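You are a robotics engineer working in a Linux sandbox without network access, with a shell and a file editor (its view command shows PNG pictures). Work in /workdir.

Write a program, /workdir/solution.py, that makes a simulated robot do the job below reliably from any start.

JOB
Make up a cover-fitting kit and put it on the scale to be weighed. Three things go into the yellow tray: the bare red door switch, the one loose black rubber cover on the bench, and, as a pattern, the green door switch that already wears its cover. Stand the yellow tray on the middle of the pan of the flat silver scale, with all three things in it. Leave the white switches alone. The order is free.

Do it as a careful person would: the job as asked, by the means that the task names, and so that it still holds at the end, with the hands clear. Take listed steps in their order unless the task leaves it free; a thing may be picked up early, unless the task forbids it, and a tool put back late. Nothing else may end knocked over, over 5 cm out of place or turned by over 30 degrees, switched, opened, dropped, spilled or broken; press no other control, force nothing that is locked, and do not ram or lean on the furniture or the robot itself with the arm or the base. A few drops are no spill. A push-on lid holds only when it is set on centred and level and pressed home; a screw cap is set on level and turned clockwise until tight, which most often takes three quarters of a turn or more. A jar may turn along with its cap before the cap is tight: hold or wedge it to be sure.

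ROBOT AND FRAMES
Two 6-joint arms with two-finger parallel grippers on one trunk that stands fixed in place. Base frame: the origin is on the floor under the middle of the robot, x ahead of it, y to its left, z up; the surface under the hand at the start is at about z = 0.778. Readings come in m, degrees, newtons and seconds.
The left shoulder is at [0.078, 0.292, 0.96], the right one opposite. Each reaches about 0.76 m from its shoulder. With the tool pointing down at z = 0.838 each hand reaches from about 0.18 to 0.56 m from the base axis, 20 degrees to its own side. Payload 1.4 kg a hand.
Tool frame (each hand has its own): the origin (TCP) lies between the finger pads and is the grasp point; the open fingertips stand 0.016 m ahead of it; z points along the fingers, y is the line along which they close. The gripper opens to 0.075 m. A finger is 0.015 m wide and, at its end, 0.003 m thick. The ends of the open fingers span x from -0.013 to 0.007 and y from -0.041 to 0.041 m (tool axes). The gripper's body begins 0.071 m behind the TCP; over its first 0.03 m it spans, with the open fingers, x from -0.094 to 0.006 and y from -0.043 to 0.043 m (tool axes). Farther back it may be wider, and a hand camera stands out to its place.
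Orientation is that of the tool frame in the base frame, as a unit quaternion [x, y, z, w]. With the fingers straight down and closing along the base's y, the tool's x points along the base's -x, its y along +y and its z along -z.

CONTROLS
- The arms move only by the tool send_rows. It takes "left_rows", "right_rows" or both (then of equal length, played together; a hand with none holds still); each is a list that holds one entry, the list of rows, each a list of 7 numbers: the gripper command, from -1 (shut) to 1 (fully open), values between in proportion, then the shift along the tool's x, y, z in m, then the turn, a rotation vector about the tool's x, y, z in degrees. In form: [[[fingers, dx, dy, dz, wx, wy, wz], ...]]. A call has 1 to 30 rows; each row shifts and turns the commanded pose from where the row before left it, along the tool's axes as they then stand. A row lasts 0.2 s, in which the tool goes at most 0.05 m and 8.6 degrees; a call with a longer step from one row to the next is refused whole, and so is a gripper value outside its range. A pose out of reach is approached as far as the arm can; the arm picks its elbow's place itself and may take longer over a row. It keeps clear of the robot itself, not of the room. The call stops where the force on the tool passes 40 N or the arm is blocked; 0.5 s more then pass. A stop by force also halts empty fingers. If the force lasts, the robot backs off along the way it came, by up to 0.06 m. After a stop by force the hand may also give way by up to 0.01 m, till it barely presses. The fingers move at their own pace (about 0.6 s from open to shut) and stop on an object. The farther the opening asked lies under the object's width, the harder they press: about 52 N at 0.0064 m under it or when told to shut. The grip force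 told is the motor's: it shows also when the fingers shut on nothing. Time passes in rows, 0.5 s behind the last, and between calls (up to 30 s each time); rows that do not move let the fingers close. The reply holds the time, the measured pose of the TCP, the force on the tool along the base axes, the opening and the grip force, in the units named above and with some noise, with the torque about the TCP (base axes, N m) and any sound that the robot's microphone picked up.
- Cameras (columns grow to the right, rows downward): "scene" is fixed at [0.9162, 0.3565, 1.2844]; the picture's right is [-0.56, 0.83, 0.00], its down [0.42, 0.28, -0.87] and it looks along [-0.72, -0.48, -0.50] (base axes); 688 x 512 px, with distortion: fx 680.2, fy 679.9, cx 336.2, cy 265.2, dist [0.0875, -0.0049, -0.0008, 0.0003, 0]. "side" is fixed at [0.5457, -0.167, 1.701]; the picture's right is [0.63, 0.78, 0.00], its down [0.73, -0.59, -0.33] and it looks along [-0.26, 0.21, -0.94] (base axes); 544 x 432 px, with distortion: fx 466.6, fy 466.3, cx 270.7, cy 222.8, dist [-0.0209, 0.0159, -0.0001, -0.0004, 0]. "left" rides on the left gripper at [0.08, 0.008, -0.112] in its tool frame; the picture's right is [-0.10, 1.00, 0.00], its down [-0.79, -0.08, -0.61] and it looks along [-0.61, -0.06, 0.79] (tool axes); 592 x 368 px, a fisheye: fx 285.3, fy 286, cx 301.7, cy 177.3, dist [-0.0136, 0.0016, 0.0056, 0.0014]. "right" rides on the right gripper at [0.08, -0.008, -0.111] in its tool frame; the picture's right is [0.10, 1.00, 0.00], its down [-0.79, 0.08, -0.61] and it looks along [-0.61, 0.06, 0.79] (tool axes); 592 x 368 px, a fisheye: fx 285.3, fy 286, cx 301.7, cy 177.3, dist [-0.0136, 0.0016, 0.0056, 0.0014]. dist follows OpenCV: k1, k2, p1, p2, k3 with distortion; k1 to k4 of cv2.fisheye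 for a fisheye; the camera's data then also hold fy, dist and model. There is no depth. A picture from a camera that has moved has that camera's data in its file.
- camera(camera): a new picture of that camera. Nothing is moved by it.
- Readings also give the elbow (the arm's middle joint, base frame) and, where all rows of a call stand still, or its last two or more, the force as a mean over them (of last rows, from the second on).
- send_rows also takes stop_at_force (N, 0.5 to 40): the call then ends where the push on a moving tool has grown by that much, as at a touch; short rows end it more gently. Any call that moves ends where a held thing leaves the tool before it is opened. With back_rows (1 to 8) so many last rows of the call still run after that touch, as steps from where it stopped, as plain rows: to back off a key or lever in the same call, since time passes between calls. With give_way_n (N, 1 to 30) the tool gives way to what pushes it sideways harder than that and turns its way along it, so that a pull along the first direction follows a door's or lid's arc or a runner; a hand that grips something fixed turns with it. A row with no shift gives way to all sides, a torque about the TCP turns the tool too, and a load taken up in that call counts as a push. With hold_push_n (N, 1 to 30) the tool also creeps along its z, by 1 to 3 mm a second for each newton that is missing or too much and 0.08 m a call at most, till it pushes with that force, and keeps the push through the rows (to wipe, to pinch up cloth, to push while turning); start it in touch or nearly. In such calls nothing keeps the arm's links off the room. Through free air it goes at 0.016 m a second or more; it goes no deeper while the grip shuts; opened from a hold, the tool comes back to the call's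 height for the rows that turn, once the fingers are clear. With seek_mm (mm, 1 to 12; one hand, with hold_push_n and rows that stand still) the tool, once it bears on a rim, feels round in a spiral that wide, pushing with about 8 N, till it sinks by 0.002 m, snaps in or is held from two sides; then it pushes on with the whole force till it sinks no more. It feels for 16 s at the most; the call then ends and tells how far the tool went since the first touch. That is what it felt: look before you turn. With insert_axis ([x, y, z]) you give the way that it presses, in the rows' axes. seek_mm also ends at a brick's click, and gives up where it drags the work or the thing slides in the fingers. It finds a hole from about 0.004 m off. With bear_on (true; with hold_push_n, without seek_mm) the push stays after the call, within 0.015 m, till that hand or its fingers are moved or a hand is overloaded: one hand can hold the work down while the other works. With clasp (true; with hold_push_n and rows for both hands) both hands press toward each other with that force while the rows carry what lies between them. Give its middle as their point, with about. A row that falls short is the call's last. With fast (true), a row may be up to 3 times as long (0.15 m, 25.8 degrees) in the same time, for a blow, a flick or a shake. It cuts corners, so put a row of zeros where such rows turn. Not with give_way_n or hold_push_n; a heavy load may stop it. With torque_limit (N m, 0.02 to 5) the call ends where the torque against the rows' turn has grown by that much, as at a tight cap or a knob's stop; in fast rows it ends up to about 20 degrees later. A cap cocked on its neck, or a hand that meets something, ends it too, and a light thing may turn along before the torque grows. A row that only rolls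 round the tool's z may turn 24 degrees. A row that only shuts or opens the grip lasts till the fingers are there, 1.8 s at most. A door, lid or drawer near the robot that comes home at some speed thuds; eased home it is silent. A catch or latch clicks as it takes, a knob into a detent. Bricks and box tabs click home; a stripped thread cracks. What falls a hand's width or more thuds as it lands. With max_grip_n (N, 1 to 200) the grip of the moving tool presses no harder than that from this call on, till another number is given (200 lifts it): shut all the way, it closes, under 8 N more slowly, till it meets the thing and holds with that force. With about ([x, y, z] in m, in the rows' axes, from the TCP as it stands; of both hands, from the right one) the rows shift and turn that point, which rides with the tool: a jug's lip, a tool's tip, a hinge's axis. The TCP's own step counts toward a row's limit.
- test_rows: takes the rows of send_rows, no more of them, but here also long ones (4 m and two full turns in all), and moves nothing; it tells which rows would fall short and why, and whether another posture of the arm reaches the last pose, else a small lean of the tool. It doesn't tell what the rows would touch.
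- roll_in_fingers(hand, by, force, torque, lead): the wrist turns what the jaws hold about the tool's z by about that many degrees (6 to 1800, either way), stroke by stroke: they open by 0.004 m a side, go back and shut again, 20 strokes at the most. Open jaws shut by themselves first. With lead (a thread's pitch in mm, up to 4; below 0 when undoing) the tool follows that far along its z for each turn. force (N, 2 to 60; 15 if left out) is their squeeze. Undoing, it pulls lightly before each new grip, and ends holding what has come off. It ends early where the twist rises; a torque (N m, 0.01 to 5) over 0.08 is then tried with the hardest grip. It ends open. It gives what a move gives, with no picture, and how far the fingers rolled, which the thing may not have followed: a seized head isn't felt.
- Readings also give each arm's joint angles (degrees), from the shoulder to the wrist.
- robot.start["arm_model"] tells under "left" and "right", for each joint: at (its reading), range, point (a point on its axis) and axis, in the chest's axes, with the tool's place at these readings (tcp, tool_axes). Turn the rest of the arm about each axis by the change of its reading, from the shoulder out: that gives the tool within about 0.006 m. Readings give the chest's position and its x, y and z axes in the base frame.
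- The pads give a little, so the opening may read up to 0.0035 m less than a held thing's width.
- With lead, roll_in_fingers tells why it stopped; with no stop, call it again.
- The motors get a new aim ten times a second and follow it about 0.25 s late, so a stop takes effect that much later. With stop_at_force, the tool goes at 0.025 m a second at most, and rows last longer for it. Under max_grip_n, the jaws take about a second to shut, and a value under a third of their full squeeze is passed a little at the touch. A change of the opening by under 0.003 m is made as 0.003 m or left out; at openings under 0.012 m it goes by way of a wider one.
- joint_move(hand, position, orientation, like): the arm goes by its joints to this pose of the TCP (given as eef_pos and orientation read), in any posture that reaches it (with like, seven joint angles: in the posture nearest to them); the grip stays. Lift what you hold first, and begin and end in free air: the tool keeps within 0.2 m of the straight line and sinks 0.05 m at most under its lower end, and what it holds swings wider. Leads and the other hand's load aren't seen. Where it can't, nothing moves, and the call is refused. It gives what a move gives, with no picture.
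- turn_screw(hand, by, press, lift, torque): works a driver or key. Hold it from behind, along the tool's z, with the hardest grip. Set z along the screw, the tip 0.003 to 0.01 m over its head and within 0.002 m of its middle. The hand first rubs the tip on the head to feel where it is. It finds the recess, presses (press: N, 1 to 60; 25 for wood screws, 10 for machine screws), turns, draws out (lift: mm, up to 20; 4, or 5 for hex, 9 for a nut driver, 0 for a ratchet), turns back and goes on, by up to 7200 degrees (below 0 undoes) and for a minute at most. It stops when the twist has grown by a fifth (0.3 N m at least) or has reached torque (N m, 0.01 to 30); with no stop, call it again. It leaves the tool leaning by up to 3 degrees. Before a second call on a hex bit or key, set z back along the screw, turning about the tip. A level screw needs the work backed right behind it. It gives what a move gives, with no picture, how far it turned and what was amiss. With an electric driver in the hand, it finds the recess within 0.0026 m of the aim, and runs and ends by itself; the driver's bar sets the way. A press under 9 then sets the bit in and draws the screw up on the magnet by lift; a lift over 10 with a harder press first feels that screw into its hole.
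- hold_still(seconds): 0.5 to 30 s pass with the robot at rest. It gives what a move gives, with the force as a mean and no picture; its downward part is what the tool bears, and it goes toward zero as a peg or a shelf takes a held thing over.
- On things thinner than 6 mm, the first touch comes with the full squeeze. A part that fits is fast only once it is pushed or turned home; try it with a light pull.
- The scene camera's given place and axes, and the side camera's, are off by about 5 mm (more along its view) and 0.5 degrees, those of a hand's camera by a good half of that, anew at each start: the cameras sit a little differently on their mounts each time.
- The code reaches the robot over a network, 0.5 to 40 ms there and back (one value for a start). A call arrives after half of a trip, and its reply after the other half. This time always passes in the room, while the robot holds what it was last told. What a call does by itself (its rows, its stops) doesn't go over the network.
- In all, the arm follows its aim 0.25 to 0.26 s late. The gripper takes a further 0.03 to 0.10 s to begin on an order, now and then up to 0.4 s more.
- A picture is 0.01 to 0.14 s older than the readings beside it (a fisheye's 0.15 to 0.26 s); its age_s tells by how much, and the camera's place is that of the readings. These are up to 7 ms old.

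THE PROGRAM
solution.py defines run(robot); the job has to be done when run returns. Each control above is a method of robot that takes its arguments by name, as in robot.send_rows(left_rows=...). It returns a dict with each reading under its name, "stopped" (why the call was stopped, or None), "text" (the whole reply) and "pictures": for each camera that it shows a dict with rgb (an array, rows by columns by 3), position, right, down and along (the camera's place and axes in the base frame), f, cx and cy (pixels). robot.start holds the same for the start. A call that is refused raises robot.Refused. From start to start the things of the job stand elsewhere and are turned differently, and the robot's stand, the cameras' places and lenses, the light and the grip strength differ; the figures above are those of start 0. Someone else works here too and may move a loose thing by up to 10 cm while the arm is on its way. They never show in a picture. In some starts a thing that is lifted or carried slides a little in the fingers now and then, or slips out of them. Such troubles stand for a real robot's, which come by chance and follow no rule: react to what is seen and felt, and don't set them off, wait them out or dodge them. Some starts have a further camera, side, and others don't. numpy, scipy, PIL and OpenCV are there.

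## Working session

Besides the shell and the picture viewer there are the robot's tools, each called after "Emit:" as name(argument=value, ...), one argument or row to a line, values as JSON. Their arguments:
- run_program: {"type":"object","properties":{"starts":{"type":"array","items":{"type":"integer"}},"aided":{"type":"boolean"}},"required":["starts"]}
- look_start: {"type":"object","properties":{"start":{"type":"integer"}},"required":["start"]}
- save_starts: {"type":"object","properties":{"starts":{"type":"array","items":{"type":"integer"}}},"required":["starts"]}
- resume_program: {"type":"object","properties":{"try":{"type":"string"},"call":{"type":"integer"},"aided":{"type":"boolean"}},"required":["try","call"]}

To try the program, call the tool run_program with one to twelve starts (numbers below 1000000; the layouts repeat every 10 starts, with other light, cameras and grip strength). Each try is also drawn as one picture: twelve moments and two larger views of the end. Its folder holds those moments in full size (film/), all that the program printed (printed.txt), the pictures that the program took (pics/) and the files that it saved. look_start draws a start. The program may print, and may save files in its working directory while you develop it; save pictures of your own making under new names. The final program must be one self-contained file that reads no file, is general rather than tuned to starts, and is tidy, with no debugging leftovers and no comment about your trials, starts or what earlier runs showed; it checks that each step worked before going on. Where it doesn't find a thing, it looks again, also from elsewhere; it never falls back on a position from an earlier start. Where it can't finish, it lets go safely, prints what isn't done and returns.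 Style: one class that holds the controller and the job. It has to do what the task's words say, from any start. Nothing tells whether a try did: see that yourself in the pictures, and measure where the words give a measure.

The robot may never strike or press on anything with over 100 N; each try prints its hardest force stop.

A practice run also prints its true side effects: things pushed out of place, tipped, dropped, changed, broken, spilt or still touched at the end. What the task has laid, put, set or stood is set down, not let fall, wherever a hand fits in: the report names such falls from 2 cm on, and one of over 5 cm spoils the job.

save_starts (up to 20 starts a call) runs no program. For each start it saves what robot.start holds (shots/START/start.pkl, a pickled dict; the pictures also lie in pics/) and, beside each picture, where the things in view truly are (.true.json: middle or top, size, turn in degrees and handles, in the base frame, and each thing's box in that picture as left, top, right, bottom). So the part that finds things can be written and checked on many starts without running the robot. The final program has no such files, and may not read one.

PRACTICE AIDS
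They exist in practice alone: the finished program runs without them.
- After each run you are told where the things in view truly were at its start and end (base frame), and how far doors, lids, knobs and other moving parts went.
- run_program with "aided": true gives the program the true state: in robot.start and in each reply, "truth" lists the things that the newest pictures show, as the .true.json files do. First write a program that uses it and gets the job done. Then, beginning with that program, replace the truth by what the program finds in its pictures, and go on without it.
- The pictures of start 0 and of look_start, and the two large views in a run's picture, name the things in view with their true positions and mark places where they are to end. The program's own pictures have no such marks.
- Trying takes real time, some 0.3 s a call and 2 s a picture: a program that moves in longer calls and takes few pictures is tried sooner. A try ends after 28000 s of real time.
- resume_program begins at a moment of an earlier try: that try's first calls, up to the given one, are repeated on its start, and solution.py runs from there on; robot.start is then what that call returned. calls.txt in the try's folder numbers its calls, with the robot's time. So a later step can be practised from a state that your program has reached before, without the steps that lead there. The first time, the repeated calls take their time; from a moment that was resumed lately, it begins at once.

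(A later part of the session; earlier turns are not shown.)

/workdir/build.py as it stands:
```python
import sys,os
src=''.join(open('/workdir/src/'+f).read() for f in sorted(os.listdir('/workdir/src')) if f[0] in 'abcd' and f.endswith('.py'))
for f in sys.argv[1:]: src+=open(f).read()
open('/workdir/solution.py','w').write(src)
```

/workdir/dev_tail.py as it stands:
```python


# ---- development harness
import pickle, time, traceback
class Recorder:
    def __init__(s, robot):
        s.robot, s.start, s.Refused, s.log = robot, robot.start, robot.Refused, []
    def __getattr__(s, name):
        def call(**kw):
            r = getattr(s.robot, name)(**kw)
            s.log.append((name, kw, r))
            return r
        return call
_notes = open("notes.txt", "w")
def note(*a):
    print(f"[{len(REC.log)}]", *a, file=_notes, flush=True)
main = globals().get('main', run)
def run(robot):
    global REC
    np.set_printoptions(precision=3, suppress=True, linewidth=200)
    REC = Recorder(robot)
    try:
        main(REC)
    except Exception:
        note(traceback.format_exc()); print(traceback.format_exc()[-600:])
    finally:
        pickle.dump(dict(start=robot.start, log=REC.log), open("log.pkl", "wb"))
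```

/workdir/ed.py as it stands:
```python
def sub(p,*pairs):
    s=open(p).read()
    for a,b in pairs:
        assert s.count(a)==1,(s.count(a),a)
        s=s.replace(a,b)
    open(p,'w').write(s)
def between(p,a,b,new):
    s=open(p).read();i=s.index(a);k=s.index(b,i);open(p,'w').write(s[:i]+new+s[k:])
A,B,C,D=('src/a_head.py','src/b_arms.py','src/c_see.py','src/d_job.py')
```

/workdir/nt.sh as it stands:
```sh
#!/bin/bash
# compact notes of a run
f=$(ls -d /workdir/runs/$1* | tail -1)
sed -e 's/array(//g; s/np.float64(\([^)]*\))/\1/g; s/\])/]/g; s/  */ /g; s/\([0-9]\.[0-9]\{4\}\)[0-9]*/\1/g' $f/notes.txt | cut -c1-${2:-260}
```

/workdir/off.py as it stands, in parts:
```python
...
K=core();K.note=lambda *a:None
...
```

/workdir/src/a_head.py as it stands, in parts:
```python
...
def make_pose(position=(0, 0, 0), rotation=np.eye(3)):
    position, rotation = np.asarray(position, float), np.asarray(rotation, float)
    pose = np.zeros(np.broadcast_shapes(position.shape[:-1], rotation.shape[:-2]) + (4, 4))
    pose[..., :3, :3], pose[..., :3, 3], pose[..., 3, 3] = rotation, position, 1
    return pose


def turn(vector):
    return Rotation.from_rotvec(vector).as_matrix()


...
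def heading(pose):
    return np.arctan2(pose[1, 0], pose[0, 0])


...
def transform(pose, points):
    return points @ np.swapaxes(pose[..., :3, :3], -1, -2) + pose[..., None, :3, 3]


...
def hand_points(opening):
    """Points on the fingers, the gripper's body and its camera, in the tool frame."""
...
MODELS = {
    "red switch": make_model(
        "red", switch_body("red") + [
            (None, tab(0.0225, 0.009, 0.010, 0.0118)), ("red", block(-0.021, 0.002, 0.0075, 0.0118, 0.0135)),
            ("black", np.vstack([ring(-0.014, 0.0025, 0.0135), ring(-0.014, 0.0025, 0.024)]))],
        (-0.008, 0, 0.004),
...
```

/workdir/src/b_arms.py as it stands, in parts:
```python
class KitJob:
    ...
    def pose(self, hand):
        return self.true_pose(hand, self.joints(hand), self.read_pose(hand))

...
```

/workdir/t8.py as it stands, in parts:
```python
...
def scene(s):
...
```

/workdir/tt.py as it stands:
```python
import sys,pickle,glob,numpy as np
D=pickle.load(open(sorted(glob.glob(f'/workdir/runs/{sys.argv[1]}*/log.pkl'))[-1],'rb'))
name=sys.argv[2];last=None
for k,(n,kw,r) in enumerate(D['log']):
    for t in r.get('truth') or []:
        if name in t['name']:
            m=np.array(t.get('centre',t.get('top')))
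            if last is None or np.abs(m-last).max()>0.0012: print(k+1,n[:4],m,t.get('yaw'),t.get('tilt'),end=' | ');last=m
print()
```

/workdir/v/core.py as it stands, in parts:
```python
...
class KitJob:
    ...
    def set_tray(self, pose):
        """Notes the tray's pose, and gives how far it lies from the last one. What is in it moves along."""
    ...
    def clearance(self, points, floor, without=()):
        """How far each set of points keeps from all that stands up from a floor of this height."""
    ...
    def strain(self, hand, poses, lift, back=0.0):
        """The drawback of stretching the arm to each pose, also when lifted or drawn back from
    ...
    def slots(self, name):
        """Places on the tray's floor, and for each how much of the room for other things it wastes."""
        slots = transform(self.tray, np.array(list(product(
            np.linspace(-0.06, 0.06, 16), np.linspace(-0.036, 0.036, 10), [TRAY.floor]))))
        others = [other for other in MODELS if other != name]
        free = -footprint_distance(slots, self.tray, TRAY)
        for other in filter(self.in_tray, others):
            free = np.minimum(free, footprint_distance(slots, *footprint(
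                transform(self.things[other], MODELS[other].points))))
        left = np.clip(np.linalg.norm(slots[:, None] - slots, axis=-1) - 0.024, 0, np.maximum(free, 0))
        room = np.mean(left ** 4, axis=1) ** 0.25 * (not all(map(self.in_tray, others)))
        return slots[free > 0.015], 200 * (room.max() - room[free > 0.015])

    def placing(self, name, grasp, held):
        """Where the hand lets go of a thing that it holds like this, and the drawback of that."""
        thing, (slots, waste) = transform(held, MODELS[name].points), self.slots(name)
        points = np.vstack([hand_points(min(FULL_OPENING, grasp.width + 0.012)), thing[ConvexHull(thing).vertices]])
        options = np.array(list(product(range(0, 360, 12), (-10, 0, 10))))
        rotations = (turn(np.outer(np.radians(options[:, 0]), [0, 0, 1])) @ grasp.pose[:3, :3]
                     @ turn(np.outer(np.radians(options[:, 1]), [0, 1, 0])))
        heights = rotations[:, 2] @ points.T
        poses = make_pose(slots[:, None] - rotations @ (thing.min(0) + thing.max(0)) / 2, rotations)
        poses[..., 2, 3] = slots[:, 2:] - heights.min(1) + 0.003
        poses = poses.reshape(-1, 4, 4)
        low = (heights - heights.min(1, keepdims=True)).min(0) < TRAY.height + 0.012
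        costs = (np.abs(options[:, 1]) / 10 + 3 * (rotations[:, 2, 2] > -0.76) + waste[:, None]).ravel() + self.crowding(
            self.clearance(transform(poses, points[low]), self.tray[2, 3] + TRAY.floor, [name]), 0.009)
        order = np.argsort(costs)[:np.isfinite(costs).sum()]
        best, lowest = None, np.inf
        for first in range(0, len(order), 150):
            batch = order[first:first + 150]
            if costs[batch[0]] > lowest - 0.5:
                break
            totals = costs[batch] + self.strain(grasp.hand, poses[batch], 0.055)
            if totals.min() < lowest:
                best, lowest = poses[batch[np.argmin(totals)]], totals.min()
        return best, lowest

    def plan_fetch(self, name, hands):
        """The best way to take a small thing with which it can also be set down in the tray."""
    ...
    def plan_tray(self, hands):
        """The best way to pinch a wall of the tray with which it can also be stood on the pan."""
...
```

```bash
cd /workdir; export OMP_NUM_THREADS=1; (python t8.py 0 1 2 3 4 > v/o1.txt &  python t8.py 5 6 7 8 9 > v/o2.txt; wait); cat v/o1.txt v/o2.txt | cut -c1-170
```

```text
0 tray ('right', '[ 0.451 -0.008  0.814] tilt 10 yaw -2', np.float64(0.8)) 0.7
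   red s l [0.558 0.046 0.795] tilt 25 yaw -0 0.045 1.7 -> [ 0.443 -0.086  0.819] tilt 25 yaw -84 3.3 [-0.04  -0.004] 2.8
   green r [0.329 0.086 0.794] tilt 5 yaw -0 0.05 0.0 -> [ 0.441 -0.156  0.818] tilt 5 yaw -48 3.2 [0.026 0.001] 4.6
   rubbe r [0.272 0.052 0.795] tilt 20 yaw 112 0.022 0.7 -> [ 0.468 -0.184  0.821] tilt 30 yaw -44 7.0 [0.053 0.029] 1.6
1 tray ('right', '[0.463 0.014 0.813] tilt 20 yaw -1', np.float64(1.3)) 0.7
   red s r [ 0.557 -0.004  0.795] tilt 30 yaw -0 0.045 2.6 -> [ 0.445 -0.149  0.819] tilt 30 yaw 96 0.8 [0.055 0.004] 2.1
   green r [0.329 0.036 0.794] tilt 5 yaw -0 0.05 0.0 -> [ 0.415 -0.21   0.818] tilt 5 yaw -0 2.9 [-0.02   0.021] 6.3
   rubbe r [ 0.291 -0.048  0.795] tilt 20 yaw -4 0.022 0.7 -> [ 0.459 -0.231  0.819] tilt 20 yaw -16 1.1 [-0.044 -0.022] 2.5
2 tray ('right', '[ 0.486 -0.024  0.813] tilt 15 yaw -0', np.float64(1.3)) 0.6
   red s l [0.606 0.046 0.795] tilt 35 yaw -0 0.045 3.5 -> [ 0.504 -0.109  0.819] tilt 35 yaw -60 4.3 [-0.017  0.014] 2.9
   green r [0.377 0.086 0.795] tilt 15 yaw -0 0.05 0.3 -> [ 0.463 -0.112  0.819] tilt 15 yaw -0 1.0 [-0.028 -0.021] 1.8
   rubbe r [0.336 0.071 0.794] tilt 5 yaw 76 0.022 0.0 -> [ 0.486 -0.183  0.818] tilt 5 yaw 76 0.0 [ 0.044 -0.012] 2.9
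3 tray ('right', '[ 0.46  -0.006  0.813] tilt 15 yaw 3', np.float64(1.0)) 0.7
   red s l [0.558 0.046 0.795] tilt 25 yaw -0 0.045 1.7 -> [ 0.443 -0.086  0.819] tilt 25 yaw -84 3.3 [0.04  0.004] 2.8
   green r [0.329 0.086 0.794] tilt 5 yaw -0 0.05 0.0 -> [ 0.441 -0.156  0.818] tilt 5 yaw -48 3.2 [-0.026 -0.001] 5.1
   rubbe r [0.263 0.008 0.795] tilt 20 yaw 100 0.022 0.7 -> [ 0.468 -0.184  0.821] tilt 30 yaw -44 7.0 [-0.053 -0.029] 1.6
4 tray ('right', '[0.431 0.022 0.814] tilt 10 yaw -0', np.float64(0.9)) 0.8
   red s l [0.558 0.046 0.795] tilt 25 yaw -0 0.045 1.7 -> [ 0.443 -0.086  0.819] tilt 25 yaw -84 3.3 [0.04  0.004] 2.6
   green r [0.329 0.086 0.794] tilt 5 yaw -0 0.05 0.0 -> [ 0.441 -0.156  0.818] tilt 5 yaw -48 3.2 [-0.026 -0.001] 5.1
   rubbe r [ 0.312 -0.006  0.795] tilt 20 yaw 39 0.022 0.7 -> [ 0.468 -0.184  0.821] tilt 30 yaw -45 6.7 [-0.053 -0.029] 1.6
5 tray ('left', '[0.436 0.194 0.813] tilt 15 yaw -0', np.float64(1.0)) 0.8
   red s l [0.559 0.096 0.795] tilt 20 yaw -0 0.045 1.0 -> [ 0.451 -0.037  0.819] tilt 20 yaw -84 1.4 [-0.04   0.004] 1.6
   green r [0.327 0.136 0.795] tilt 15 yaw -0 0.05 0.7 -> [ 0.413 -0.11   0.819] tilt 15 yaw -0 2.6 [ 0.02  -0.021] 4.6
   rubbe r [0.298 0.022 0.795] tilt 20 yaw -5 0.022 0.9 -> [ 0.464 -0.13   0.823] tilt 30 yaw -41 1.6 [0.043 0.019] 1.6
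6 tray ('right', '[0.398 0.067 0.814] tilt 0 yaw -71', np.float64(0.4)) 0.7
   red s l [0.558 0.046 0.795] tilt 25 yaw -0 0.045 1.7 -> [ 0.443 -0.086  0.819] tilt 25 yaw -84 3.3 [-0.04  -0.004] 2.9
   green r [0.329 0.086 0.794] tilt 5 yaw -0 0.05 0.0 -> [ 0.441 -0.156  0.818] tilt 5 yaw -48 3.2 [0.026 0.001] 4.3
   rubbe r [0.299 0.146 0.795] tilt 30 yaw 106 0.022 1.9 -> [ 0.468 -0.183  0.819] tilt 30 yaw -50 6.1 [0.054 0.029] 1.6
7 tray ('right', '[ 0.432 -0.006  0.814] tilt 5 yaw -14', np.float64(0.8)) 0.7
   red s l [0.558 0.046 0.795] tilt 25 yaw -0 0.045 1.7 -> [ 0.443 -0.086  0.819] tilt 25 yaw -84 3.3 [-0.04  -0.004] 2.9
   green r [0.329 0.086 0.794] tilt 5 yaw -0 0.05 0.0 -> [ 0.441 -0.156  0.818] tilt 5 yaw -48 3.2 [0.026 0.001] 5.0
   rubbe r [ 0.234 -0.078  0.795] tilt 20 yaw 56 0.022 0.7 -> [ 0.471 -0.19   0.823] tilt 30 yaw -16 8.3 [0.052 0.027] 1.6
8 tray ('right', '[ 0.437 -0.024  0.814] tilt 5 yaw -0', np.float64(0.5)) 0.7
   red s l [0.558 0.046 0.795] tilt 25 yaw -0 0.045 1.7 -> [ 0.443 -0.086  0.819] tilt 25 yaw -84 3.3 [-0.04  -0.004] 2.8
   green r [0.329 0.086 0.794] tilt 5 yaw -0 0.05 0.0 -> [ 0.441 -0.156  0.818] tilt 5 yaw -48 3.2 [0.026 0.001] 4.4
   rubbe r [0.276 0.096 0.795] tilt 20 yaw 62 0.022 0.7 -> [ 0.468 -0.184  0.821] tilt 30 yaw -46 6.4 [0.053 0.029] 1.6
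9 tray ('right', '[ 0.478 -0.008  0.813] tilt 20 yaw 2', np.float64(1.4)) 0.6
   red s l [0.606 0.046 0.795] tilt 35 yaw -0 0.045 3.5 -> [ 0.504 -0.109  0.819] tilt 35 yaw -60 4.3 [ 0.017 -0.014] 3.1
   green r [0.377 0.086 0.795] tilt 15 yaw -0 0.05 0.3 -> [ 0.463 -0.112  0.819] tilt 15 yaw -0 1.0 [0.028 0.021] 1.8
   rubbe r [ 0.292 -0.058  0.794] tilt 5 yaw 86 0.022 0.0 -> [ 0.487 -0.183  0.818] tilt 5 yaw 50 0.0 [-0.044  0.012] 2.1
```

```bash
cd /workdir; export OMP_NUM_THREADS=1; cat > t11.py <<'E'
from t8 import *
j=scene(0);g=j.plan_tray(list(K.SIDES));j.set_tray(g.goal)
n='red switch';g=j.plan_fetch(n,list(K.SIDES));held=np.linalg.inv(g.pose)@j.things[n];P,c=j.placing(n,g,held);j.things[n]=P@held
n='green switch';g=j.plan_fetch(n,list(K.SIDES));held=np.linalg.inv(g.pose)@j.things[n]
sl,w=j.slots(n);L=K.transform(np.linalg.inv(j.tray),sl)
for y in np.unique(L[:,1].round(4)): print(f'{y:.3f}',' '.join(f'{x*1000:.0f}:{ww:.1f}' for (x,yy,_),ww in zip(L,w) if abs(yy-y)<1e-3 and x>0))
thing=K.transform(held,K.MODELS[n].points);print(thing.min(0),thing.max(0))
for yaw in (84,96,-84):
  R=K.turn([0,0,np.radians(yaw)])@g.pose[:3,:3]
  for x in (.036,.044,.052,.06):
    s=K.transform(j.tray,np.array([[x,0.004,.003]]))[0];P=K.make_pose(s-R@(thing.min(0)+thing.max(0))/2,R)
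    H=K.hand_points(.062);P[2,3]=s[2]-(np.vstack([H,thing])@R[2]).min()+.003
    print(yaw,x,j.clearance(K.transform(P,H)[None],s[2],[n]),j.clearance(K.transform(P,thing)[None],s[2],[n]),j.strain('right',P[None],.055))
E
python t11.py
```

```text
-0.036 4:1.4 12:1.6 20:1.8 28:1.8 36:1.8 44:1.7 52:1.5 60:1.4
-0.028 4:1.7 12:2.0 20:2.1 28:2.2 36:2.2 44:2.1 52:1.9 60:1.6
-0.020 4:2.1 12:2.3 20:2.6 28:2.6 36:2.6 44:2.4 52:2.2 60:1.9
-0.012 4:2.3 12:2.6 20:2.9 28:3.0 36:2.9 44:2.7 52:2.4 60:2.1
-0.004 4:2.5 12:2.8 20:3.1 28:3.3 36:3.1 44:2.9 52:2.6 60:2.3
0.004 4:2.5 12:2.8 20:3.1 28:3.3 36:3.2 44:2.9 52:2.6 60:2.3
0.012 4:2.3 12:2.6 20:2.9 28:3.0 36:2.9 44:2.8 52:2.5 60:2.2
0.020 4:2.1 12:2.4 20:2.6 28:2.7 36:2.7 44:2.5 52:2.3 60:2.0
0.028 4:1.8 12:2.0 20:2.2 28:2.3 36:2.3 44:2.2 52:2.0 60:1.7
0.036 4:1.5 12:1.7 20:1.9 28:2.0 36:1.9 44:1.8 52:1.7 60:1.4
[-0.026 -0.024 -0.005] [0.016 0.024 0.016]
84 0.036 [0.005] [0.026] [0.]
84 0.044 [0.005] [0.018] [0.]
84 0.052 [0.005] [0.01] [0.]
84 0.06 [0.004] [0.002] [0.]
96 0.036 [0.005] [0.023] [0.]
96 0.044 [0.005] [0.015] [0.]
96 0.052 [0.005] [0.007] [0.]
96 0.06 [0.004] [-0.001] [0.]
-84 0.036 [0.005] [0.026] [0.]
-84 0.044 [0.004] [0.018] [0.]
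-84 0.052 [0.001] [0.01] [0.]
-84 0.06 [-0.002] [0.002] [0.]
```

```bash
cd /workdir; export OMP_NUM_THREADS=1; python - <<'E'
from ed import *
sub(D,("np.linspace(-0.06, 0.06, 16), np.linspace(-0.036, 0.036, 10)","np.linspace(-0.06, 0.06, 17), np.linspace(-0.036, 0.036, 9)"),
("200 * (room.max()","400 * (room.max()"),
('''product(range(0, 360, 12), (-10, 0, 10))))
        rotations = (turn(np.outer(np.radians(options[:, 0]), [0, 0, 1])) @ grasp.pose[:3, :3]
''','''product(range(0, 360, 15), (-10, 0, 10))))
        squared = heading(self.tray) - np.arctan2(grasp.pose[1, 1], grasp.pose[0, 1])
        rotations = (turn(np.outer(squared + np.radians(options[:, 0]), [0, 0, 1])) @ grasp.pose[:3, :3]
'''))
E
python t8.py 0 1 2 5 6 | grep -v tray | cut -c1-170
```

```text
   red s r [0.555 0.046 0.794] tilt 40 yaw -0 0.045 4.1 -> [ 0.456 -0.175  0.818] tilt 40 yaw -45 1.9 [0.047 0.02 ] 2.2
   green r [0.329 0.086 0.794] tilt 5 yaw -0 0.05 0.0 -> [ 0.416 -0.163  0.818] tilt 5 yaw -0 2.0 [ 0.022 -0.02 ] 2.5
   rubbe r [0.271 0.055 0.794] tilt 5 yaw 112 0.022 0.0 -> [ 0.437 -0.089  0.818] tilt 5 yaw -75 0.0 [-0.044 -0.009] 1.2
   red s r [ 0.557 -0.004  0.795] tilt 30 yaw -0 0.045 2.6 -> [ 0.448 -0.231  0.819] tilt 30 yaw -90 1.6 [-0.056  0.   ] 2.0
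   green r [0.329 0.036 0.794] tilt 5 yaw -0 0.05 0.0 -> [ 0.448 -0.203  0.818] tilt 5 yaw 90 5.1 [-0.  0.] 4.3
   rubbe r [ 0.295 -0.049  0.794] tilt 5 yaw -4 0.022 0.0 -> [ 0.457 -0.152  0.818] tilt 5 yaw 90 0.1 [ 0.046 -0.009] 0.9
   red s l [0.606 0.046 0.795] tilt 35 yaw -0 0.045 3.5 -> [ 0.498 -0.116  0.819] tilt 35 yaw -45 6.4 [-0.013  0.011] 1.7
   green r [0.377 0.086 0.795] tilt 15 yaw -0 0.05 0.3 -> [ 0.464 -0.118  0.819] tilt 15 yaw -0 2.3 [-0.022 -0.02 ] 1.7
   rubbe r [0.336 0.071 0.794] tilt 5 yaw 76 0.022 0.0 -> [ 0.507 -0.184  0.818] tilt 5 yaw 90 0.0 [0.045 0.009] 1.5
   red s l [0.559 0.096 0.795] tilt 20 yaw -0 0.045 1.0 -> [ 0.448 -0.036  0.819] tilt 20 yaw -90 2.4 [-0.041  0.   ] 0.9
   green r [0.327 0.136 0.795] tilt 15 yaw -0 0.05 0.7 -> [ 0.448 -0.136  0.819] tilt 15 yaw -90 5.3 [ 0.06 -0.  ] 3.5
   rubbe r [0.301 0.019 0.794] tilt 5 yaw 85 0.05 1.5 -> [ 0.448 -0.1    0.818] tilt 5 yaw 90 0.0 [0.007 0.   ] 1.2
   red s r [0.555 0.046 0.794] tilt 40 yaw -0 0.045 4.1 -> [ 0.456 -0.175  0.818] tilt 40 yaw -45 1.9 [0.047 0.02 ] 2.3
   green r [0.329 0.086 0.794] tilt 5 yaw -0 0.05 0.0 -> [ 0.416 -0.163  0.818] tilt 5 yaw -0 2.0 [ 0.022 -0.02 ] 2.1
   rubbe r [0.298 0.15  0.795] tilt 15 yaw 106 0.022 0.4 -> [ 0.439 -0.111  0.819] tilt 15 yaw 90 0.0 [-0.039 -0.009] 1.3
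```

View /workdir/v/a.png

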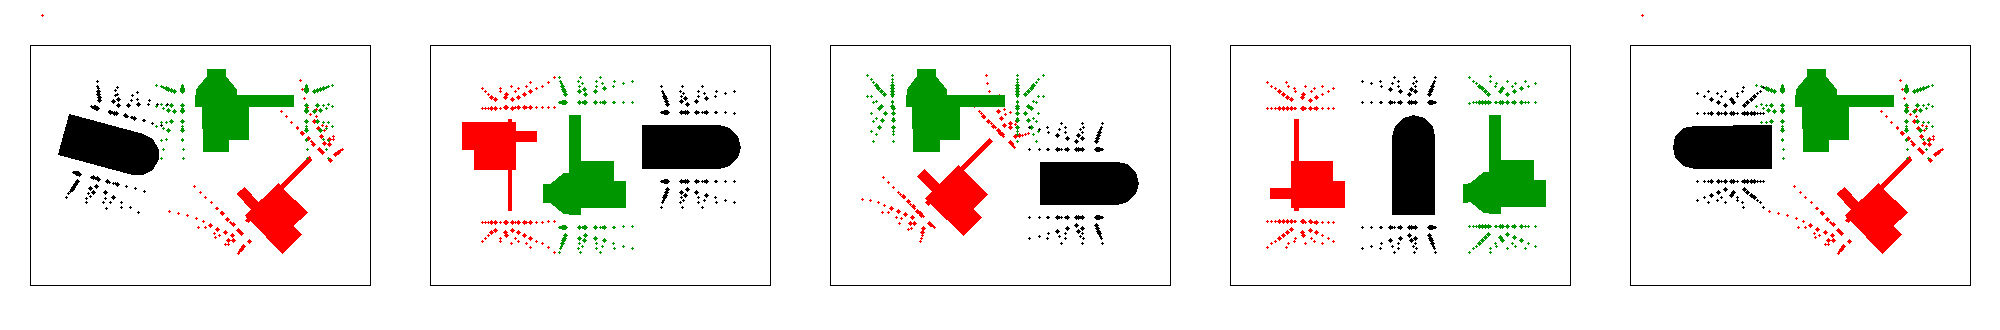

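```bash
cd /workdir; python build.py dev_tail.py
```

```text
(no output)
```

Emit:
run_program(
  starts=[4,5,6,7],
  aided=true,
)

```text
start 4: the program ran to its end; ended at 257 s after 173 calls; force stops 0; side effects: none; picture: runs/007_start4/film.png
truly, at the start (base frame, m): red master switch middle [0.572, 0.046, 0.788], turned -90.0 degrees; yellow rework tray middle [0.434, 0.106, 0.8], turned 90.0 degrees; new rubber cover middle [0.321, 0.001, 0.786], turned 39.0 degrees; green master switch middle [0.341, 0.086, 0.789], turned -90.0 degrees; parts scale pan top [0.448, -0.14, 0.796], turned -90.0 degrees; cover's boot middle [0.31, -0.008, 0.796], slid to 0.0 (shut 0.0, open 0.004); rubber cover middle [0.324, 0.086, 0.789], turned -90.0 degrees; parts scale tare button middle [0.344, -0.195, 0.797], slid to -0.0 (shut 0.0, open 0.002); parts scale middle [0.43, -0.14, 0.787], turned -90.0 degrees; switch plunger middle [0.552, 0.06, 0.789], slid to 0.0 (shut 0.0, open 0.001); rubber cover middle [0.564, 0.151, 0.791], turned -90.0 degrees; covered door switch middle [0.581, 0.151, 0.791], turned -90.0 degrees; cover's boot middle [0.599, 0.157, 0.791], slid to 0.0 (shut 0.0, open 0.004); rubber cover middle [0.609, 0.143, 0.791], turned -90.0 degrees; covered door switch middle [0.626, 0.143, 0.791], turned -90.0 degrees
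truly, at the end (base frame, m): red master switch middle [0.444, -0.09, 0.808], turned -179.0 degrees; yellow rework tray middle [0.446, -0.137, 0.818], turned 90.0 degrees; new rubber cover middle [0.472, -0.136, 0.808], turned 15.0 degrees; green master switch middle [0.428, -0.158, 0.811], turned -90.0 degrees; parts scale pan top [0.448, -0.14, 0.796], turned -90.0 degrees; parts scale tare button middle [0.344, -0.195, 0.797], slid to -0.0 (shut 0.0, open 0.002); rubber cover middle [0.411, -0.158, 0.811], turned -90.0 degrees; cover's boot middle [0.401, -0.144, 0.811], slid to 0.0 (shut 0.0, open 0.004); parts scale middle [0.43, -0.14, 0.787], turned -90.0 degrees; cover's boot middle [0.458, -0.139, 0.818], slid to 0.0 (shut 0.0, open 0.004); bare door switch middle [0.555, 0.431, 0.798], turned -52.0 degrees; bare door switch middle [0.575, 0.448, 0.788], turned 169.0 degrees; switch plunger middle [0.585, 0.426, 0.789], slid to 0.0 (shut 0.0, open 0.008); switch plunger middle [0.599, 0.417, 0.81], slid to 0.0 (shut 0.0, open 0.008); switch plunger middle [0.599, 0.381, 0.797], slid to 0.0 (shut 0.0, open 0.008); bare door switch middle [0.599, 0.358, 0.788], turned -33.0 degrees
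truly, parts that move: cover's boot slides from 0 (shut) to 4 (open) mm: 0 at the start, 0 to 0 on the way, 0 at the end; parts scale tare button slides from 0 (shut) to 2 (open) mm: -0 at the start, -0 to -0 on the way, -0 at the end; switch plunger slides from 0 (shut) to 1 (open) mm: 0 at the start, 0 to 0 on the way, 0 at the end; tester's power switch turns from 0 (shut) to 90 (open) degrees: 90 at the start, 90 to 90 on the way, 90 at the end; switch plunger slides from 0 (shut) to 8 (open) mm: 0 at the start, 0 to 0.1 on the way, 0 at the end; tester's air valve turns from 0 (shut) to 90 (open) degrees: 90 at the start, 90 to 90 on the way, 90 at the end; count reset button slides from 0 (shut) to 4 (open) mm: -0 at the start, -0 to -0 on the way, -0 at the end
The tray stands on the middle of the pan with all three things in it.

start 5: the program ran to its end; ended at 263 s after 169 calls; force stops 0; side effects: none; picture: runs/007_start5/film.png
truly, at the start (base frame, m): red master switch middle [0.572, 0.096, 0.788], turned -90.0 degrees; yellow rework tray middle [0.44, 0.11, 0.8], turned -90.0 degrees; new rubber cover middle [0.301, 0.022, 0.786], turned 175.0 degrees; green master switch middle [0.341, 0.136, 0.789], turned -90.0 degrees; parts scale pan top [0.448, -0.09, 0.796], turned -90.0 degrees; cover's boot middle [0.315, 0.021, 0.796], slid to 0.0 (shut 0.0, open 0.004); rubber cover middle [0.324, 0.136, 0.789], turned -90.0 degrees; parts scale tare button middle [0.344, -0.145, 0.797], slid to -0.0 (shut 0.0, open 0.002); parts scale middle [0.43, -0.09, 0.787], turned -90.0 degrees; cover's boot middle [0.554, 0.215, 0.791], slid to 0.0 (shut 0.0, open 0.004); rubber cover middle [0.564, 0.201, 0.791], turned -90.0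 degrees; covered door switch middle [0.581, 0.201, 0.791], turned -90.0 degrees; switch plunger middle [0.552, 0.11, 0.789], slid to 0.0 (shut 0.0, open 0.001); cover's boot middle [0.599, 0.207, 0.791], slid to 0.0 (shut 0.0, open 0.004); rubber cover middle [0.609, 0.193, 0.791], turned -90.0 degrees; covered door switch middle [0.626, 0.193, 0.791], turned -90.0 degrees
truly, at the end (base frame, m): red master switch middle [0.446, -0.041, 0.808], turned -180.0 degrees; yellow rework tray middle [0.448, -0.091, 0.818], turned -90.0 degrees; new rubber cover middle [0.422, -0.129, 0.808], turned -165.0 degrees; green master switch middle [0.481, -0.104, 0.811], turned -89.0 degrees; parts scale pan top [0.448, -0.09, 0.796], turned -90.0 degrees; parts scale tare button middle [0.344, -0.145, 0.797], slid to -0.0 (shut 0.0, open 0.002); cover's boot middle [0.436, -0.125, 0.818], slid to 0.0 (shut 0.0, open 0.004); bare door switch middle [0.555, 0.481, 0.798], turned -52.0 degrees; rubber cover middle [0.464, -0.105, 0.811], turned -89.0 degrees; parts scale middle [0.43, -0.09, 0.787], turned -90.0 degrees; cover's boot middle [0.454, -0.091, 0.811], slid to 0.0 (shut 0.0, open 0.004); cover's boot middle [0.554, 0.215, 0.791], slid to 0.0 (shut 0.0, open 0.004); rubber cover middle [0.564, 0.201, 0.791], turned -90.0 degrees; bare door switch middle [0.599, 0.408, 0.788], turned -33.0 degrees; bare door switch middle [0.575, 0.498, 0.788], turned 169.0 degrees; covered door switch middle [0.581, 0.201, 0.791], turned -90.0 degrees
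truly, parts that move: cover's boot slides from 0 (shut) to 4 (open) mm: 0 at the start, 0 to 0 on the way, 0 at the end; parts scale tare button slides from 0 (shut) to 2 (open) mm: -0 at the start, -0 to -0 on the way, -0 at the end; switch plunger slides from 0 (shut) to 1 (open) mm: 0 at the start, 0 to 0 on the way, 0 at the end; tester's air valve turns from 0 (shut) to 90 (open) degrees: 90 at the start, 90 to 90 on the way, 90 at the end; switch plunger slides from 0 (shut) to 8 (open) mm: 0 at the start, 0 to 0.1 on the way, 0.1 at the end; count reset button slides from 0 (shut) to 4 (open) mm: -0 at the start, -0 to -0 on the way, -0 at the end; start button slides from 0 (shut) to 4 (open) mm: -0 at the start, -0 to -0 on the way, -0 at the end; tester's power switch turns from 0 (shut) to 90 (open) degrees: 90 at the start, 90 to 90 on the way, 90 at the end
The tray stands on the middle of the pan with all three things in it.

start 6: the program ran to its end; ended at 299 s after 195 calls; force stops 0; side effects: none; picture: runs/007_start6/film.png
truly, at the start (base frame, m): red master switch middle [0.572, 0.046, 0.788], turned -90.0 degrees; yellow rework tray middle [0.454, 0.084, 0.802], turned -71.0 degrees; new rubber cover middle [0.295, 0.159, 0.786], turned 106.0 degrees; green master switch middle [0.341, 0.086, 0.789], turned -90.0 degrees; parts scale pan top [0.448, -0.14, 0.796], turned -90.0 degrees; cover's boot middle [0.299, 0.146, 0.796], slid to 0.0 (shut 0.0, open 0.004); cover's boot middle [0.314, 0.1, 0.789], slid to 0.0 (shut 0.0, open 0.004); rubber cover middle [0.324, 0.086, 0.789], turned -90.0 degrees; parts scale tare button middle [0.344, -0.195, 0.797], slid to -0.0 (shut 0.0, open 0.002); parts scale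 middle [0.43, -0.14, 0.787], turned -90.0 degrees; cover's boot middle [0.554, 0.165, 0.791], slid to 0.0 (shut 0.0, open 0.004); rubber cover middle [0.564, 0.151, 0.791], turned -90.0 degrees; switch plunger middle [0.552, 0.06, 0.789], slid to 0.0 (shut 0.0, open 0.001); covered door switch middle [0.581, 0.151, 0.791], turned -90.0 degrees; cover's boot middle [0.599, 0.157, 0.791], slid to 0.0 (shut 0.0, open 0.004); rubber cover middle [0.609, 0.143, 0.791], turned -90.0 degrees
truly, at the end (base frame, m): red master switch middle [0.466, -0.181, 0.808], turned -134.0 degrees; yellow rework tray middle [0.447, -0.14, 0.818], turned -89.0 degrees; new rubber cover middle [0.465, -0.11, 0.808], turned 31.0 degrees; green master switch middle [0.427, -0.163, 0.811], turned -91.0 degrees; parts scale pan top [0.448, -0.14, 0.796], turned -90.0 degrees; parts scale tare button middle [0.344, -0.195, 0.797], slid to -0.0 (shut 0.0, open 0.002); rubber cover middle [0.41, -0.163, 0.811], turned -91.0 degrees; cover's boot middle [0.4, -0.149, 0.811], slid to 0.0 (shut 0.0, open 0.004); switch plunger middle [0.462, -0.158, 0.809], slid to 0.0 (shut 0.0, open 0.001); parts scale middle [0.43, -0.14, 0.787], turned -90.0 degrees; bare door switch middle [0.554, 0.432, 0.798], turned -52.0 degrees; cover's boot middle [0.453, -0.117, 0.818], slid to 0.0 (shut 0.0, open 0.004); bare door switch middle [0.575, 0.449, 0.788], turned 169.0 degrees; bare door switch middle [0.599, 0.358, 0.788], turned -33.0 degrees; bare door switch middle [0.598, 0.399, 0.805], turned -63.0 degrees; bare door switch middle [0.587, 0.483, 0.788], turned 75.0 degrees
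truly, parts that move: cover's boot slides from 0 (shut) to 4 (open) mm: 0 at the start, 0 to 0 on the way, 0 at the end; parts scale tare button slides from 0 (shut) to 2 (open) mm: -0 at the start, -0 to -0 on the way, -0 at the end; switch plunger slides from 0 (shut) to 1 (open) mm: 0 at the start, 0 to 0 on the way, 0 at the end; switch plunger slides from 0 (shut) to 8 (open) mm: 0.1 at the start, 0.1 to 0.1 on the way, 0.1 at the end; tester's air valve turns from 0 (shut) to 90 (open) degrees: 90 at the start, 90 to 90 on the way, 90 at the end; count reset button slides from 0 (shut) to 4 (open) mm: -0 at the start, -0 to -0 on the way, -0 at the end; start button slides from 0 (shut) to 4 (open) mm: -0 at the start, -0 to -0 on the way, -0 at the end
The tray stands on the middle of the pan with all three things in it.

start 7: the program ran to its end; ended at 248 s after 162 calls; force stops 0; side effects: none; picture: runs/007_start7/film.png
truly, at the start (base frame, m): red master switch middle [0.572, 0.046, 0.788], turned -90.0 degrees; yellow rework tray middle [0.455, 0.074, 0.802], turned -104.0 degrees; new rubber cover middle [0.236, -0.075, 0.786], turned -124.0 degrees; green master switch middle [0.341, 0.086, 0.789], turned -90.0 degrees; parts scale pan top [0.448, -0.14, 0.796], turned -90.0 degrees; cover's boot middle [0.244, -0.064, 0.796], slid to 0.0 (shut 0.0, open 0.004); cover's boot middle [0.314, 0.1, 0.789], slid to 0.0 (shut 0.0, open 0.004); rubber cover middle [0.324, 0.086, 0.789], turned -90.0 degrees; parts scale tare button middle [0.344, -0.195, 0.797], slid to -0.0 (shut 0.0, open 0.002); parts scale middle [0.43, -0.14, 0.787], turned -90.0 degrees; cover's boot middle [0.554, 0.165, 0.791], slid to 0.0 (shut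 0.0, open 0.004); rubber cover middle [0.564, 0.151, 0.791], turned -90.0 degrees; switch plunger middle [0.552, 0.06, 0.789], slid to 0.0 (shut 0.0, open 0.001); covered door switch middle [0.581, 0.151, 0.791], turned -90.0 degrees; cover's boot middle [0.599, 0.157, 0.791], slid to 0.0 (shut 0.0, open 0.004); rubber cover middle [0.609, 0.143, 0.791], turned -90.0 degrees
truly, at the end (base frame, m): red master switch middle [0.444, -0.095, 0.808], turned -179.0 degrees; yellow rework tray middle [0.442, -0.132, 0.818], turned -90.0 degrees; new rubber cover middle [0.464, -0.142, 0.808], turned 165.0 degrees; green master switch middle [0.42, -0.155, 0.811], turned -90.0 degrees; parts scale pan top [0.448, -0.14, 0.796], turned -90.0 degrees; parts scale tare button middle [0.344, -0.195, 0.797], slid to -0.0 (shut 0.0, open 0.002); rubber cover middle [0.403, -0.155, 0.811], turned -90.0 degrees; parts scale middle [0.43, -0.14, 0.787], turned -90.0 degrees; bare door switch middle [0.555, 0.431, 0.798], turned -52.0 degrees; cover's boot middle [0.477, -0.146, 0.818], slid to 0.0 (shut 0.0, open 0.004); bare door switch middle [0.575, 0.448, 0.788], turned 169.0 degrees; bare door switch middle [0.599, 0.358, 0.788], turned -33.0 degrees; bare door switch middle [0.598, 0.399, 0.805], turned -63.0 degrees; cover's boot middle [0.554, 0.165, 0.791], slid to 0.0 (shut 0.0, open 0.004); bare door switch middle [0.587, 0.482, 0.788], turned 75.0 degrees; bare door switch middle [0.622, 0.413, 0.811], turned -64.0 degrees
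truly, parts that move: cover's boot slides from 0 (shut) to 4 (open) mm: 0 at the start, 0 to 0 on the way, 0 at the end; parts scale tare button slides from 0 (shut) to 2 (open) mm: -0 at the start, -0 to -0 on the way, -0 at the end; switch plunger slides from 0 (shut) to 1 (open) mm: 0 at the start, 0 to 0 on the way, 0 at the end; switch plunger slides from 0 (shut) to 8 (open) mm: 0.1 at the start, 0 to 0.1 on the way, 0.1 at the end; tester's air valve turns from 0 (shut) to 90 (open) degrees: 90 at the start, 90 to 90 on the way, 90 at the end; count reset button slides from 0 (shut) to 4 (open) mm: -0 at the start, -0 to -0 on the way, -0 at the end; start button slides from 0 (shut) to 4 (open) mm: -0 at the start, -0 to -0 on the way, -0 at the end; tester's power switch turns from 0 (shut) to 90 (open) degrees: 90 at the start, 90 to 90 on the way, 90 at the end
The tray stands on the middle of the pan with all three things in it.
```

```bash
cd /workdir; for s in 4 5 6 7; do python tt.py 007_start$s tray | tr '|' '\n' | awk '{printf "%s %s %s %s %s| ", $1,$3,$4,$5,$6}' | cut -c1-900; echo; done; ./nt.sh 007_start7 170 | grep -v ' fit '; for s in 4 5 6; do ./nt.sh 007_start$s 150 | grep -E 'moved 0.0[1-9]|left|stock|shut'; done | cut -c1-140
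```

```text
1 [0.434 0.106 0.8 ]| 46 [0.431 0.102 0.82 ]| 47 [0.437 0.107 0.845] 90.0| 49 [0.439 0.107 0.851] 90.0| 50 [0.439 0.107 0.842] 90.0| 51 [ 0.446 -0.138 0.83| 52 [ 0.446 -0.137 0.841]| 54 [ 0.446 -0.136 0.836]| 55 [ 0.446 -0.136 0.832]| 56 [ 0.448 -0.136 0.82| 60 [ 0.445 -0.137 0.818]|     | 

1 [0.44 0.11 0.8 ]| 6 [0.448 0.139 0.8 ]| 46 [0.442 0.14 0.829] -91.0| 47 [0.447 0.14 0.843] -91.0| 49 [0.45 0.139 0.845] -91.0| 50 [ 0.447 -0.087 0.849]| 51 [ 0.449 -0.089 0.841]| 53 [ 0.45 -0.09 0.834]| 54 [ 0.449 -0.09 0.819]|     | 

1 [0.454 0.084 0.802] -71.0| 48 [0.447 0.079 0.814] -71.0| 49 [0.454 0.086 0.841] -71.0| 51 [0.456 0.087 0.845] -71.0| 52 [ 0.441 -0.135 0.842]| 54 [ 0.439 -0.137 0.833]| 55 [ 0.441 -0.136 0.825]| 56 [ 0.442 -0.137 0.822]| 58 [ 0.443 -0.137 0.818]| 67 [ 0.472 -0.136 0.818]| 80 [ 0.466 -0.14 0.827]| 81 [ 0.473 -0.135 0.845]| 83 [ 0.473 -0.137 0.846]| 84 [ 0.447 -0.144 0.842]| 86 [ 0.447 -0.142 0.839]| 87 [ 0.446 -0.141 0.833]| 88 [ 0.449 -0.14 0.826]| 89 [ 0.447 -0.14 0.82| 90 [ 0.447 -0.14 0.818]|     | 

1 [0.455 0.074 0.802] -104.0| 46 [0.453 0.074 0.802] -103.0| 47 [0.449 0.07 0.823] -103.0| 48 [0.457 0.074 0.846] -103.0| 50 [0.462 0.074 0.859] -103.0| 51 [0.459 0.072 0.836] -103.0| 52 [ 0.442 -0.13 0.836]| 53 [ 0.439 -0.131 0.842]| 55 [ 0.445 -0.133 0.839]| 56 [ 0.443 -0.133 0.829]| 57 [ 0.443 -0.133 0.822]| 58 [ 0.442 -0.132 0.819]|     | 

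[34] calibration [0.448 0.084 0.778] [0, 1, 2, 3, 4, 6, 7, 8, 9, 10, 11, 12, 13, 14, 15] 0.5505
[34] stock ('tray', ([0.454, 0.084, 0.779], 78, 0.4)) ('scale', ([ 0.426, -0.127, 0.778], 1, 0.0)) ('red switch', ([0.572, 0.058, 0.786], -89, 86.3)) ('green switch', ([0
[34] grasp tray right [0.433 0.003 0.813] [ 0.173 -0.03 -0.984] [0.213 0.977 0.007] 0.9
[37] moved 0.0024
[41] moved 0.0030
[45] left -0.0003 [-0.001 -0. -0. ] [-5.1, -3.4, 0.5]
[46] shut 0.0024
[49] in hand ([-0.002, 0. , 0.004], [ 0.258, -0.216, 0.604])
[54] in hand ([-0. , -0. , 0.001], [-0.414, 0.166, -0.094])
[58] left 0.0016 [1.2, 0.0, 2.4]
[67] stock ('tray', ([ 0.445, -0.126, 0.793], 91, 0.4)) ('scale', None) ('red switch', ([0.572, 0.058, 0.786], -89, 86.3)) ('green switch', ([0.338, 0.093, 0.787], -88, 8
[67] grasp red switch left [0.558 0.058 0.795] [ 0.423 0.004 -0.906] [-0.009 1. 0. ] 1.2
[71] moved 0.0046
[73] moved 0.0015
[77] left 0.0001 [ 0.002 -0.001 0. ] [-6.3, 2.9, 0.9]
[78] shut 0.0441 15.8
[80] place [ 0.443 -0.072 0.816] [ 0.004 -0.423 -0.906] [ 1. 0.01 -0. ]
[82] tray moved 0.0057 0.0441
[89] left 2.2798e-05 [-0. -0.001 0. ] [4.4, -4.3, 3.4] 0.0441
[98] stock ('tray', ([ 0.445, -0.125, 0.794], 91, 0.7)) ('scale', ([ 0.431, -0.135, 0.778], 2, 0.0)) ('red switch', ([ 0.445, -0.086, 0.805], -178, 86.3)) ('green switch'
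[98] grasp green switch right [0.325 0.093 0.795] [ 0.174 0.005 -0.985] [-0.028 1. 0. ] 0.1
[102] moved 0.0012
[104] moved 0.0023
[110] left 0.0020 [-0.001 -0.001 0.002] [0.8, 0.9, 3.8]
[111] shut 0.0493 16.1
[113] place [ 0.411 -0.149 0.819] [ 0.174 0.002 -0.985] [-0.013 1. -0. ]
[115] tray moved 0.0020 0.0493
[122] left 5.9917e-05 [0. 0. 0.] [-0.3, -0.8, 1.4] 0.0493
[131] stock ('tray', ([ 0.445, -0.125, 0.793], 91, 0.7)) ('scale', None) ('red switch', ([ 0.445, -0.086, 0.804], -177, 86.3)) ('green switch', ([ 0.421, -0.149, 0.805], 
[131] grasp rubber cover right [ 0.24 -0.069 0.794] [ 0.047 0.073 -0.996] [-0.841 0.541 0. ] 0.0
[135] moved 0.0047
[137] moved 0.0012
[141] left 0.0001 [-0. -0. 0.] [0.0, -0.7, 3.5]
[142] shut 0.022 16.7
[143] place [ 0.463 -0.132 0.819] [ 0.251 -0.065 -0.966] [0.25 0.968 0. ]
[146] tray moved 0.0020 0.022
[151] left 0.0019 [-0.002 -0.001 0.002] [-2.5, -1.3, 0.5] 0.022
[160] stock ('tray', ([ 0.445, -0.124, 0.793], 91, 0.4)) ('scale', None) ('red switch', ([ 0.446, -0.086, 0.804], -177, 86.3)) ('green switch', ([ 0.421, -0.148, 0.805], 
[34] stock ('tray', ([0.437, 0.112, 0.779], 90, 0.4)) ('scale', ([ 0.432, -0.134, 0.778], 0, 0.0)) ('red switch', ([0.575, 0.052, 0.786], -9
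[44] left -0.0003 [-0. -0. -0.] [-4.9, -4.5, -0.1]
[45] shut 0.0022
[59] left 0.0036 [3.1, 1.5, 7.9]
[68] stock ('tray', ([ 0.448, -0.132, 0.794], 91, 0.5)) ('scale', ([ 0.434, -0.137, 0.778], 0, 0.0)) ('red switch', ([0.575, 0.052, 0.786], 
[68] grasp red switch left [0.561 0.052 0.795] [ 0.422 -0.013 -0.906] [0.03 1. 0. ] 1.6
[81] left 0.0021 [ 0. -0.001 0.002] [-7.4, 3.5, 1.6]
[82] shut 0.044 16.1
[99] left -0.0016 [-0.001 0.001 -0.002] [-1.2, 2.1, -0.3] 0.044
[108] stock ('tray', ([ 0.448, -0.132, 0.796], 90, 0.7)) ('scale', ([ 0.432, -0.136, 0.778], 1, 0.0)) ('red switch', ([ 0.446, -0.085, 0.807
[117] left 0.0015 [-0. 0. 0.002] [-2.0, -3.3, 2.4]
[118] shut 0.0496 17.2
[130] left -0.0006 [ 0.001 0. -0.001] [0.3, -0.2, 1.6] 0.0496
[139] stock ('tray', ([ 0.448, -0.133, 0.795], 90, 1.0)) ('scale', ([ 0.432, -0.137, 0.778], 0, 0.0)) ('red switch', ([ 0.446, -0.086, 0.807
[149] left 0.0007 [0.002 0.002 0.001] [-2.7, -1.7, 1.4]
[150] shut 0.0218 17.1
[162] left 0.0001 [-0.001 -0.001 0. ] [0.2, -0.8, 1.9] 0.0218
[171] stock ('tray', ([ 0.449, -0.133, 0.795], 90, 0.8)) ('scale', ([ 0.433, -0.137, 0.778], 0, 0.0)) ('red switch', ([ 0.447, -0.086, 0.807
[34] stock ('tray', ([0.45 , 0.146, 0.779], 90, 0.8)) ('scale', ([ 0.434, -0.085, 0.778], 0, 0.0)) ('red switch', ([0.575, 0.103, 0.786], -9
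[34] grasp tray left [0.447 0.23 0.812] [ 0.246 -0.006 -0.969] [-0. 1. -0.006] 1.0
[44] left 0.0008 [-0. -0. 0.001] [0.2, -0.6, 2.2]
[45] shut 0.0024
[57] left 0.0039 [-2.0, 2.3, 3.1]
[67] stock ('tray', ([ 0.453, -0.087, 0.794], 90, 0.2)) ('scale', ([ 0.434, -0.089, 0.778], 0, 0.0)) ('red switch', ([0.575, 0.103, 0.786], 
[67] grasp red switch left [0.562 0.103 0.795] [ 0.342 -0.007 -0.94 ] [0.019 1. 0. ] 0.9
[81] left 0.0015 [0.002 0.001 0.002] [-1.2, -0.6, 1.3]
[82] shut 0.0441 16.1
[93] left 0.0009 [-0.002 0.002 0.001] [1.5, -1.6, 1.0] 0.0441
[103] stock ('tray', ([ 0.453, -0.086, 0.794], 90, 0.5)) ('scale', ([ 0.434, -0.087, 0.778], 0, 0.0)) ('red switch', ([ 0.45 , -0.035, 0.805
[115] left 0.0021 [0.001 0.002 0.002] [-1.2, 3.1, 4.0]
[116] shut 0.0494 16.1
[127] left 0.0005 [-0.001 -0.001 0.001] [-0.4, 0.4, 2.9] 0.0494
[136] stock ('tray', ([ 0.453, -0.086, 0.794], 90, 0.7)) ('scale', ([ 0.434, -0.087, 0.778], 0, 0.0)) ('red switch', ([ 0.449, -0.035, 0.805
[146] left 0.0015 [-0. -0. 0.002] [-1.0, -0.2, 1.8]
[147] shut 0.0218 17.0
[158] left -0.0001 [ 0.001 -0. -0. ] [-0.6, 0.2, 1.8] 0.0218
[167] stock ('tray', ([ 0.452, -0.086, 0.794], 90, 1.0)) ('scale', ([ 0.434, -0.087, 0.778], 0, 0.0)) ('red switch', ([ 0.449, -0.035, 0.805
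[34] stock ('tray', ([0.463, 0.09 , 0.779], 110, 0.2)) ('scale', ([ 0.435, -0.134, 0.778], 1, 0.0)) ('red switch', ([0.58 , 0.053, 0.786], -
[46] left 0.0011 [-0.001 -0.001 0.001] [-1.9, -2.7, 0.8]
[47] shut 0.0024
[57] left 0.0054 [-1.0, 0.3, 6.9]
[66] stock ('tray', ([ 0.452, -0.133, 0.795], 91, 0.1)) ('scale', ([ 0.439, -0.137, 0.778], 1, 0.0)) ('red switch', ([0.58 , 0.053, 0.786], 
[69] moved 0.0314
[78] left -0.0009 [-0. 0. -0.001] [-0.4, -0.2, 1.1]
[79] shut 0.0024
[89] left 0.0013 [-1.3, -0.2, 0.6]
[98] stock ('tray', ([ 0.457, -0.136, 0.795], 91, 0.2)) ('scale', ([ 0.44 , -0.138, 0.778], 1, 0.0)) ('red switch', ([0.58 , 0.053, 0.786], 
[98] grasp red switch left [0.564 0.053 0.794] [ 0.643 -0.01 -0.766] [0.015 1. 0. ] 3.8
[110] left 0.0011 [ 0.002 -0.001 0.001] [-6.3, 2.6, 2.7]
[111] shut 0.0441 16.1
[122] left 0.0014 [ 0.001 -0.001 0.001] [-1.2, 1.2, 1.4] 0.0441
[132] stock ('tray', ([ 0.457, -0.135, 0.795], 91, 0.7)) ('scale', ([ 0.44 , -0.137, 0.778], 0, 0.0)) ('red switch', ([ 0.476, -0.176, 0.806
[142] left 0.0009 [-0. -0. 0.001] [-0.5, 0.5, 1.8]
[143] shut 0.0495 16.1
[154] left -0.0026 [-0.002 -0.001 -0.003] [-5.8, -0.5, 0.0] 0.0495
[162] stock ('tray', ([ 0.457, -0.135, 0.795], 91, 1.2)) ('scale', ([ 0.44 , -0.137, 0.778], 0, 0.0)) ('red switch', ([ 0.476, -0.177, 0.806
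[172] left 0.0019 [-0.001 -0.003 0.002] [-2.1, -7.4, 2.7]
[173] shut 0.0221 16.1
[184] left 6.6259e-05 [ 0. -0. 0.] [2.1, 0.5, 0.6] 0.0219
[193] stock ('tray', ([ 0.457, -0.136, 0.796], 91, 0.8)) ('scale', ([ 0.44 , -0.137, 0.778], 0, 0.0)) ('red switch', ([ 0.476, -0.177, 0.807
```

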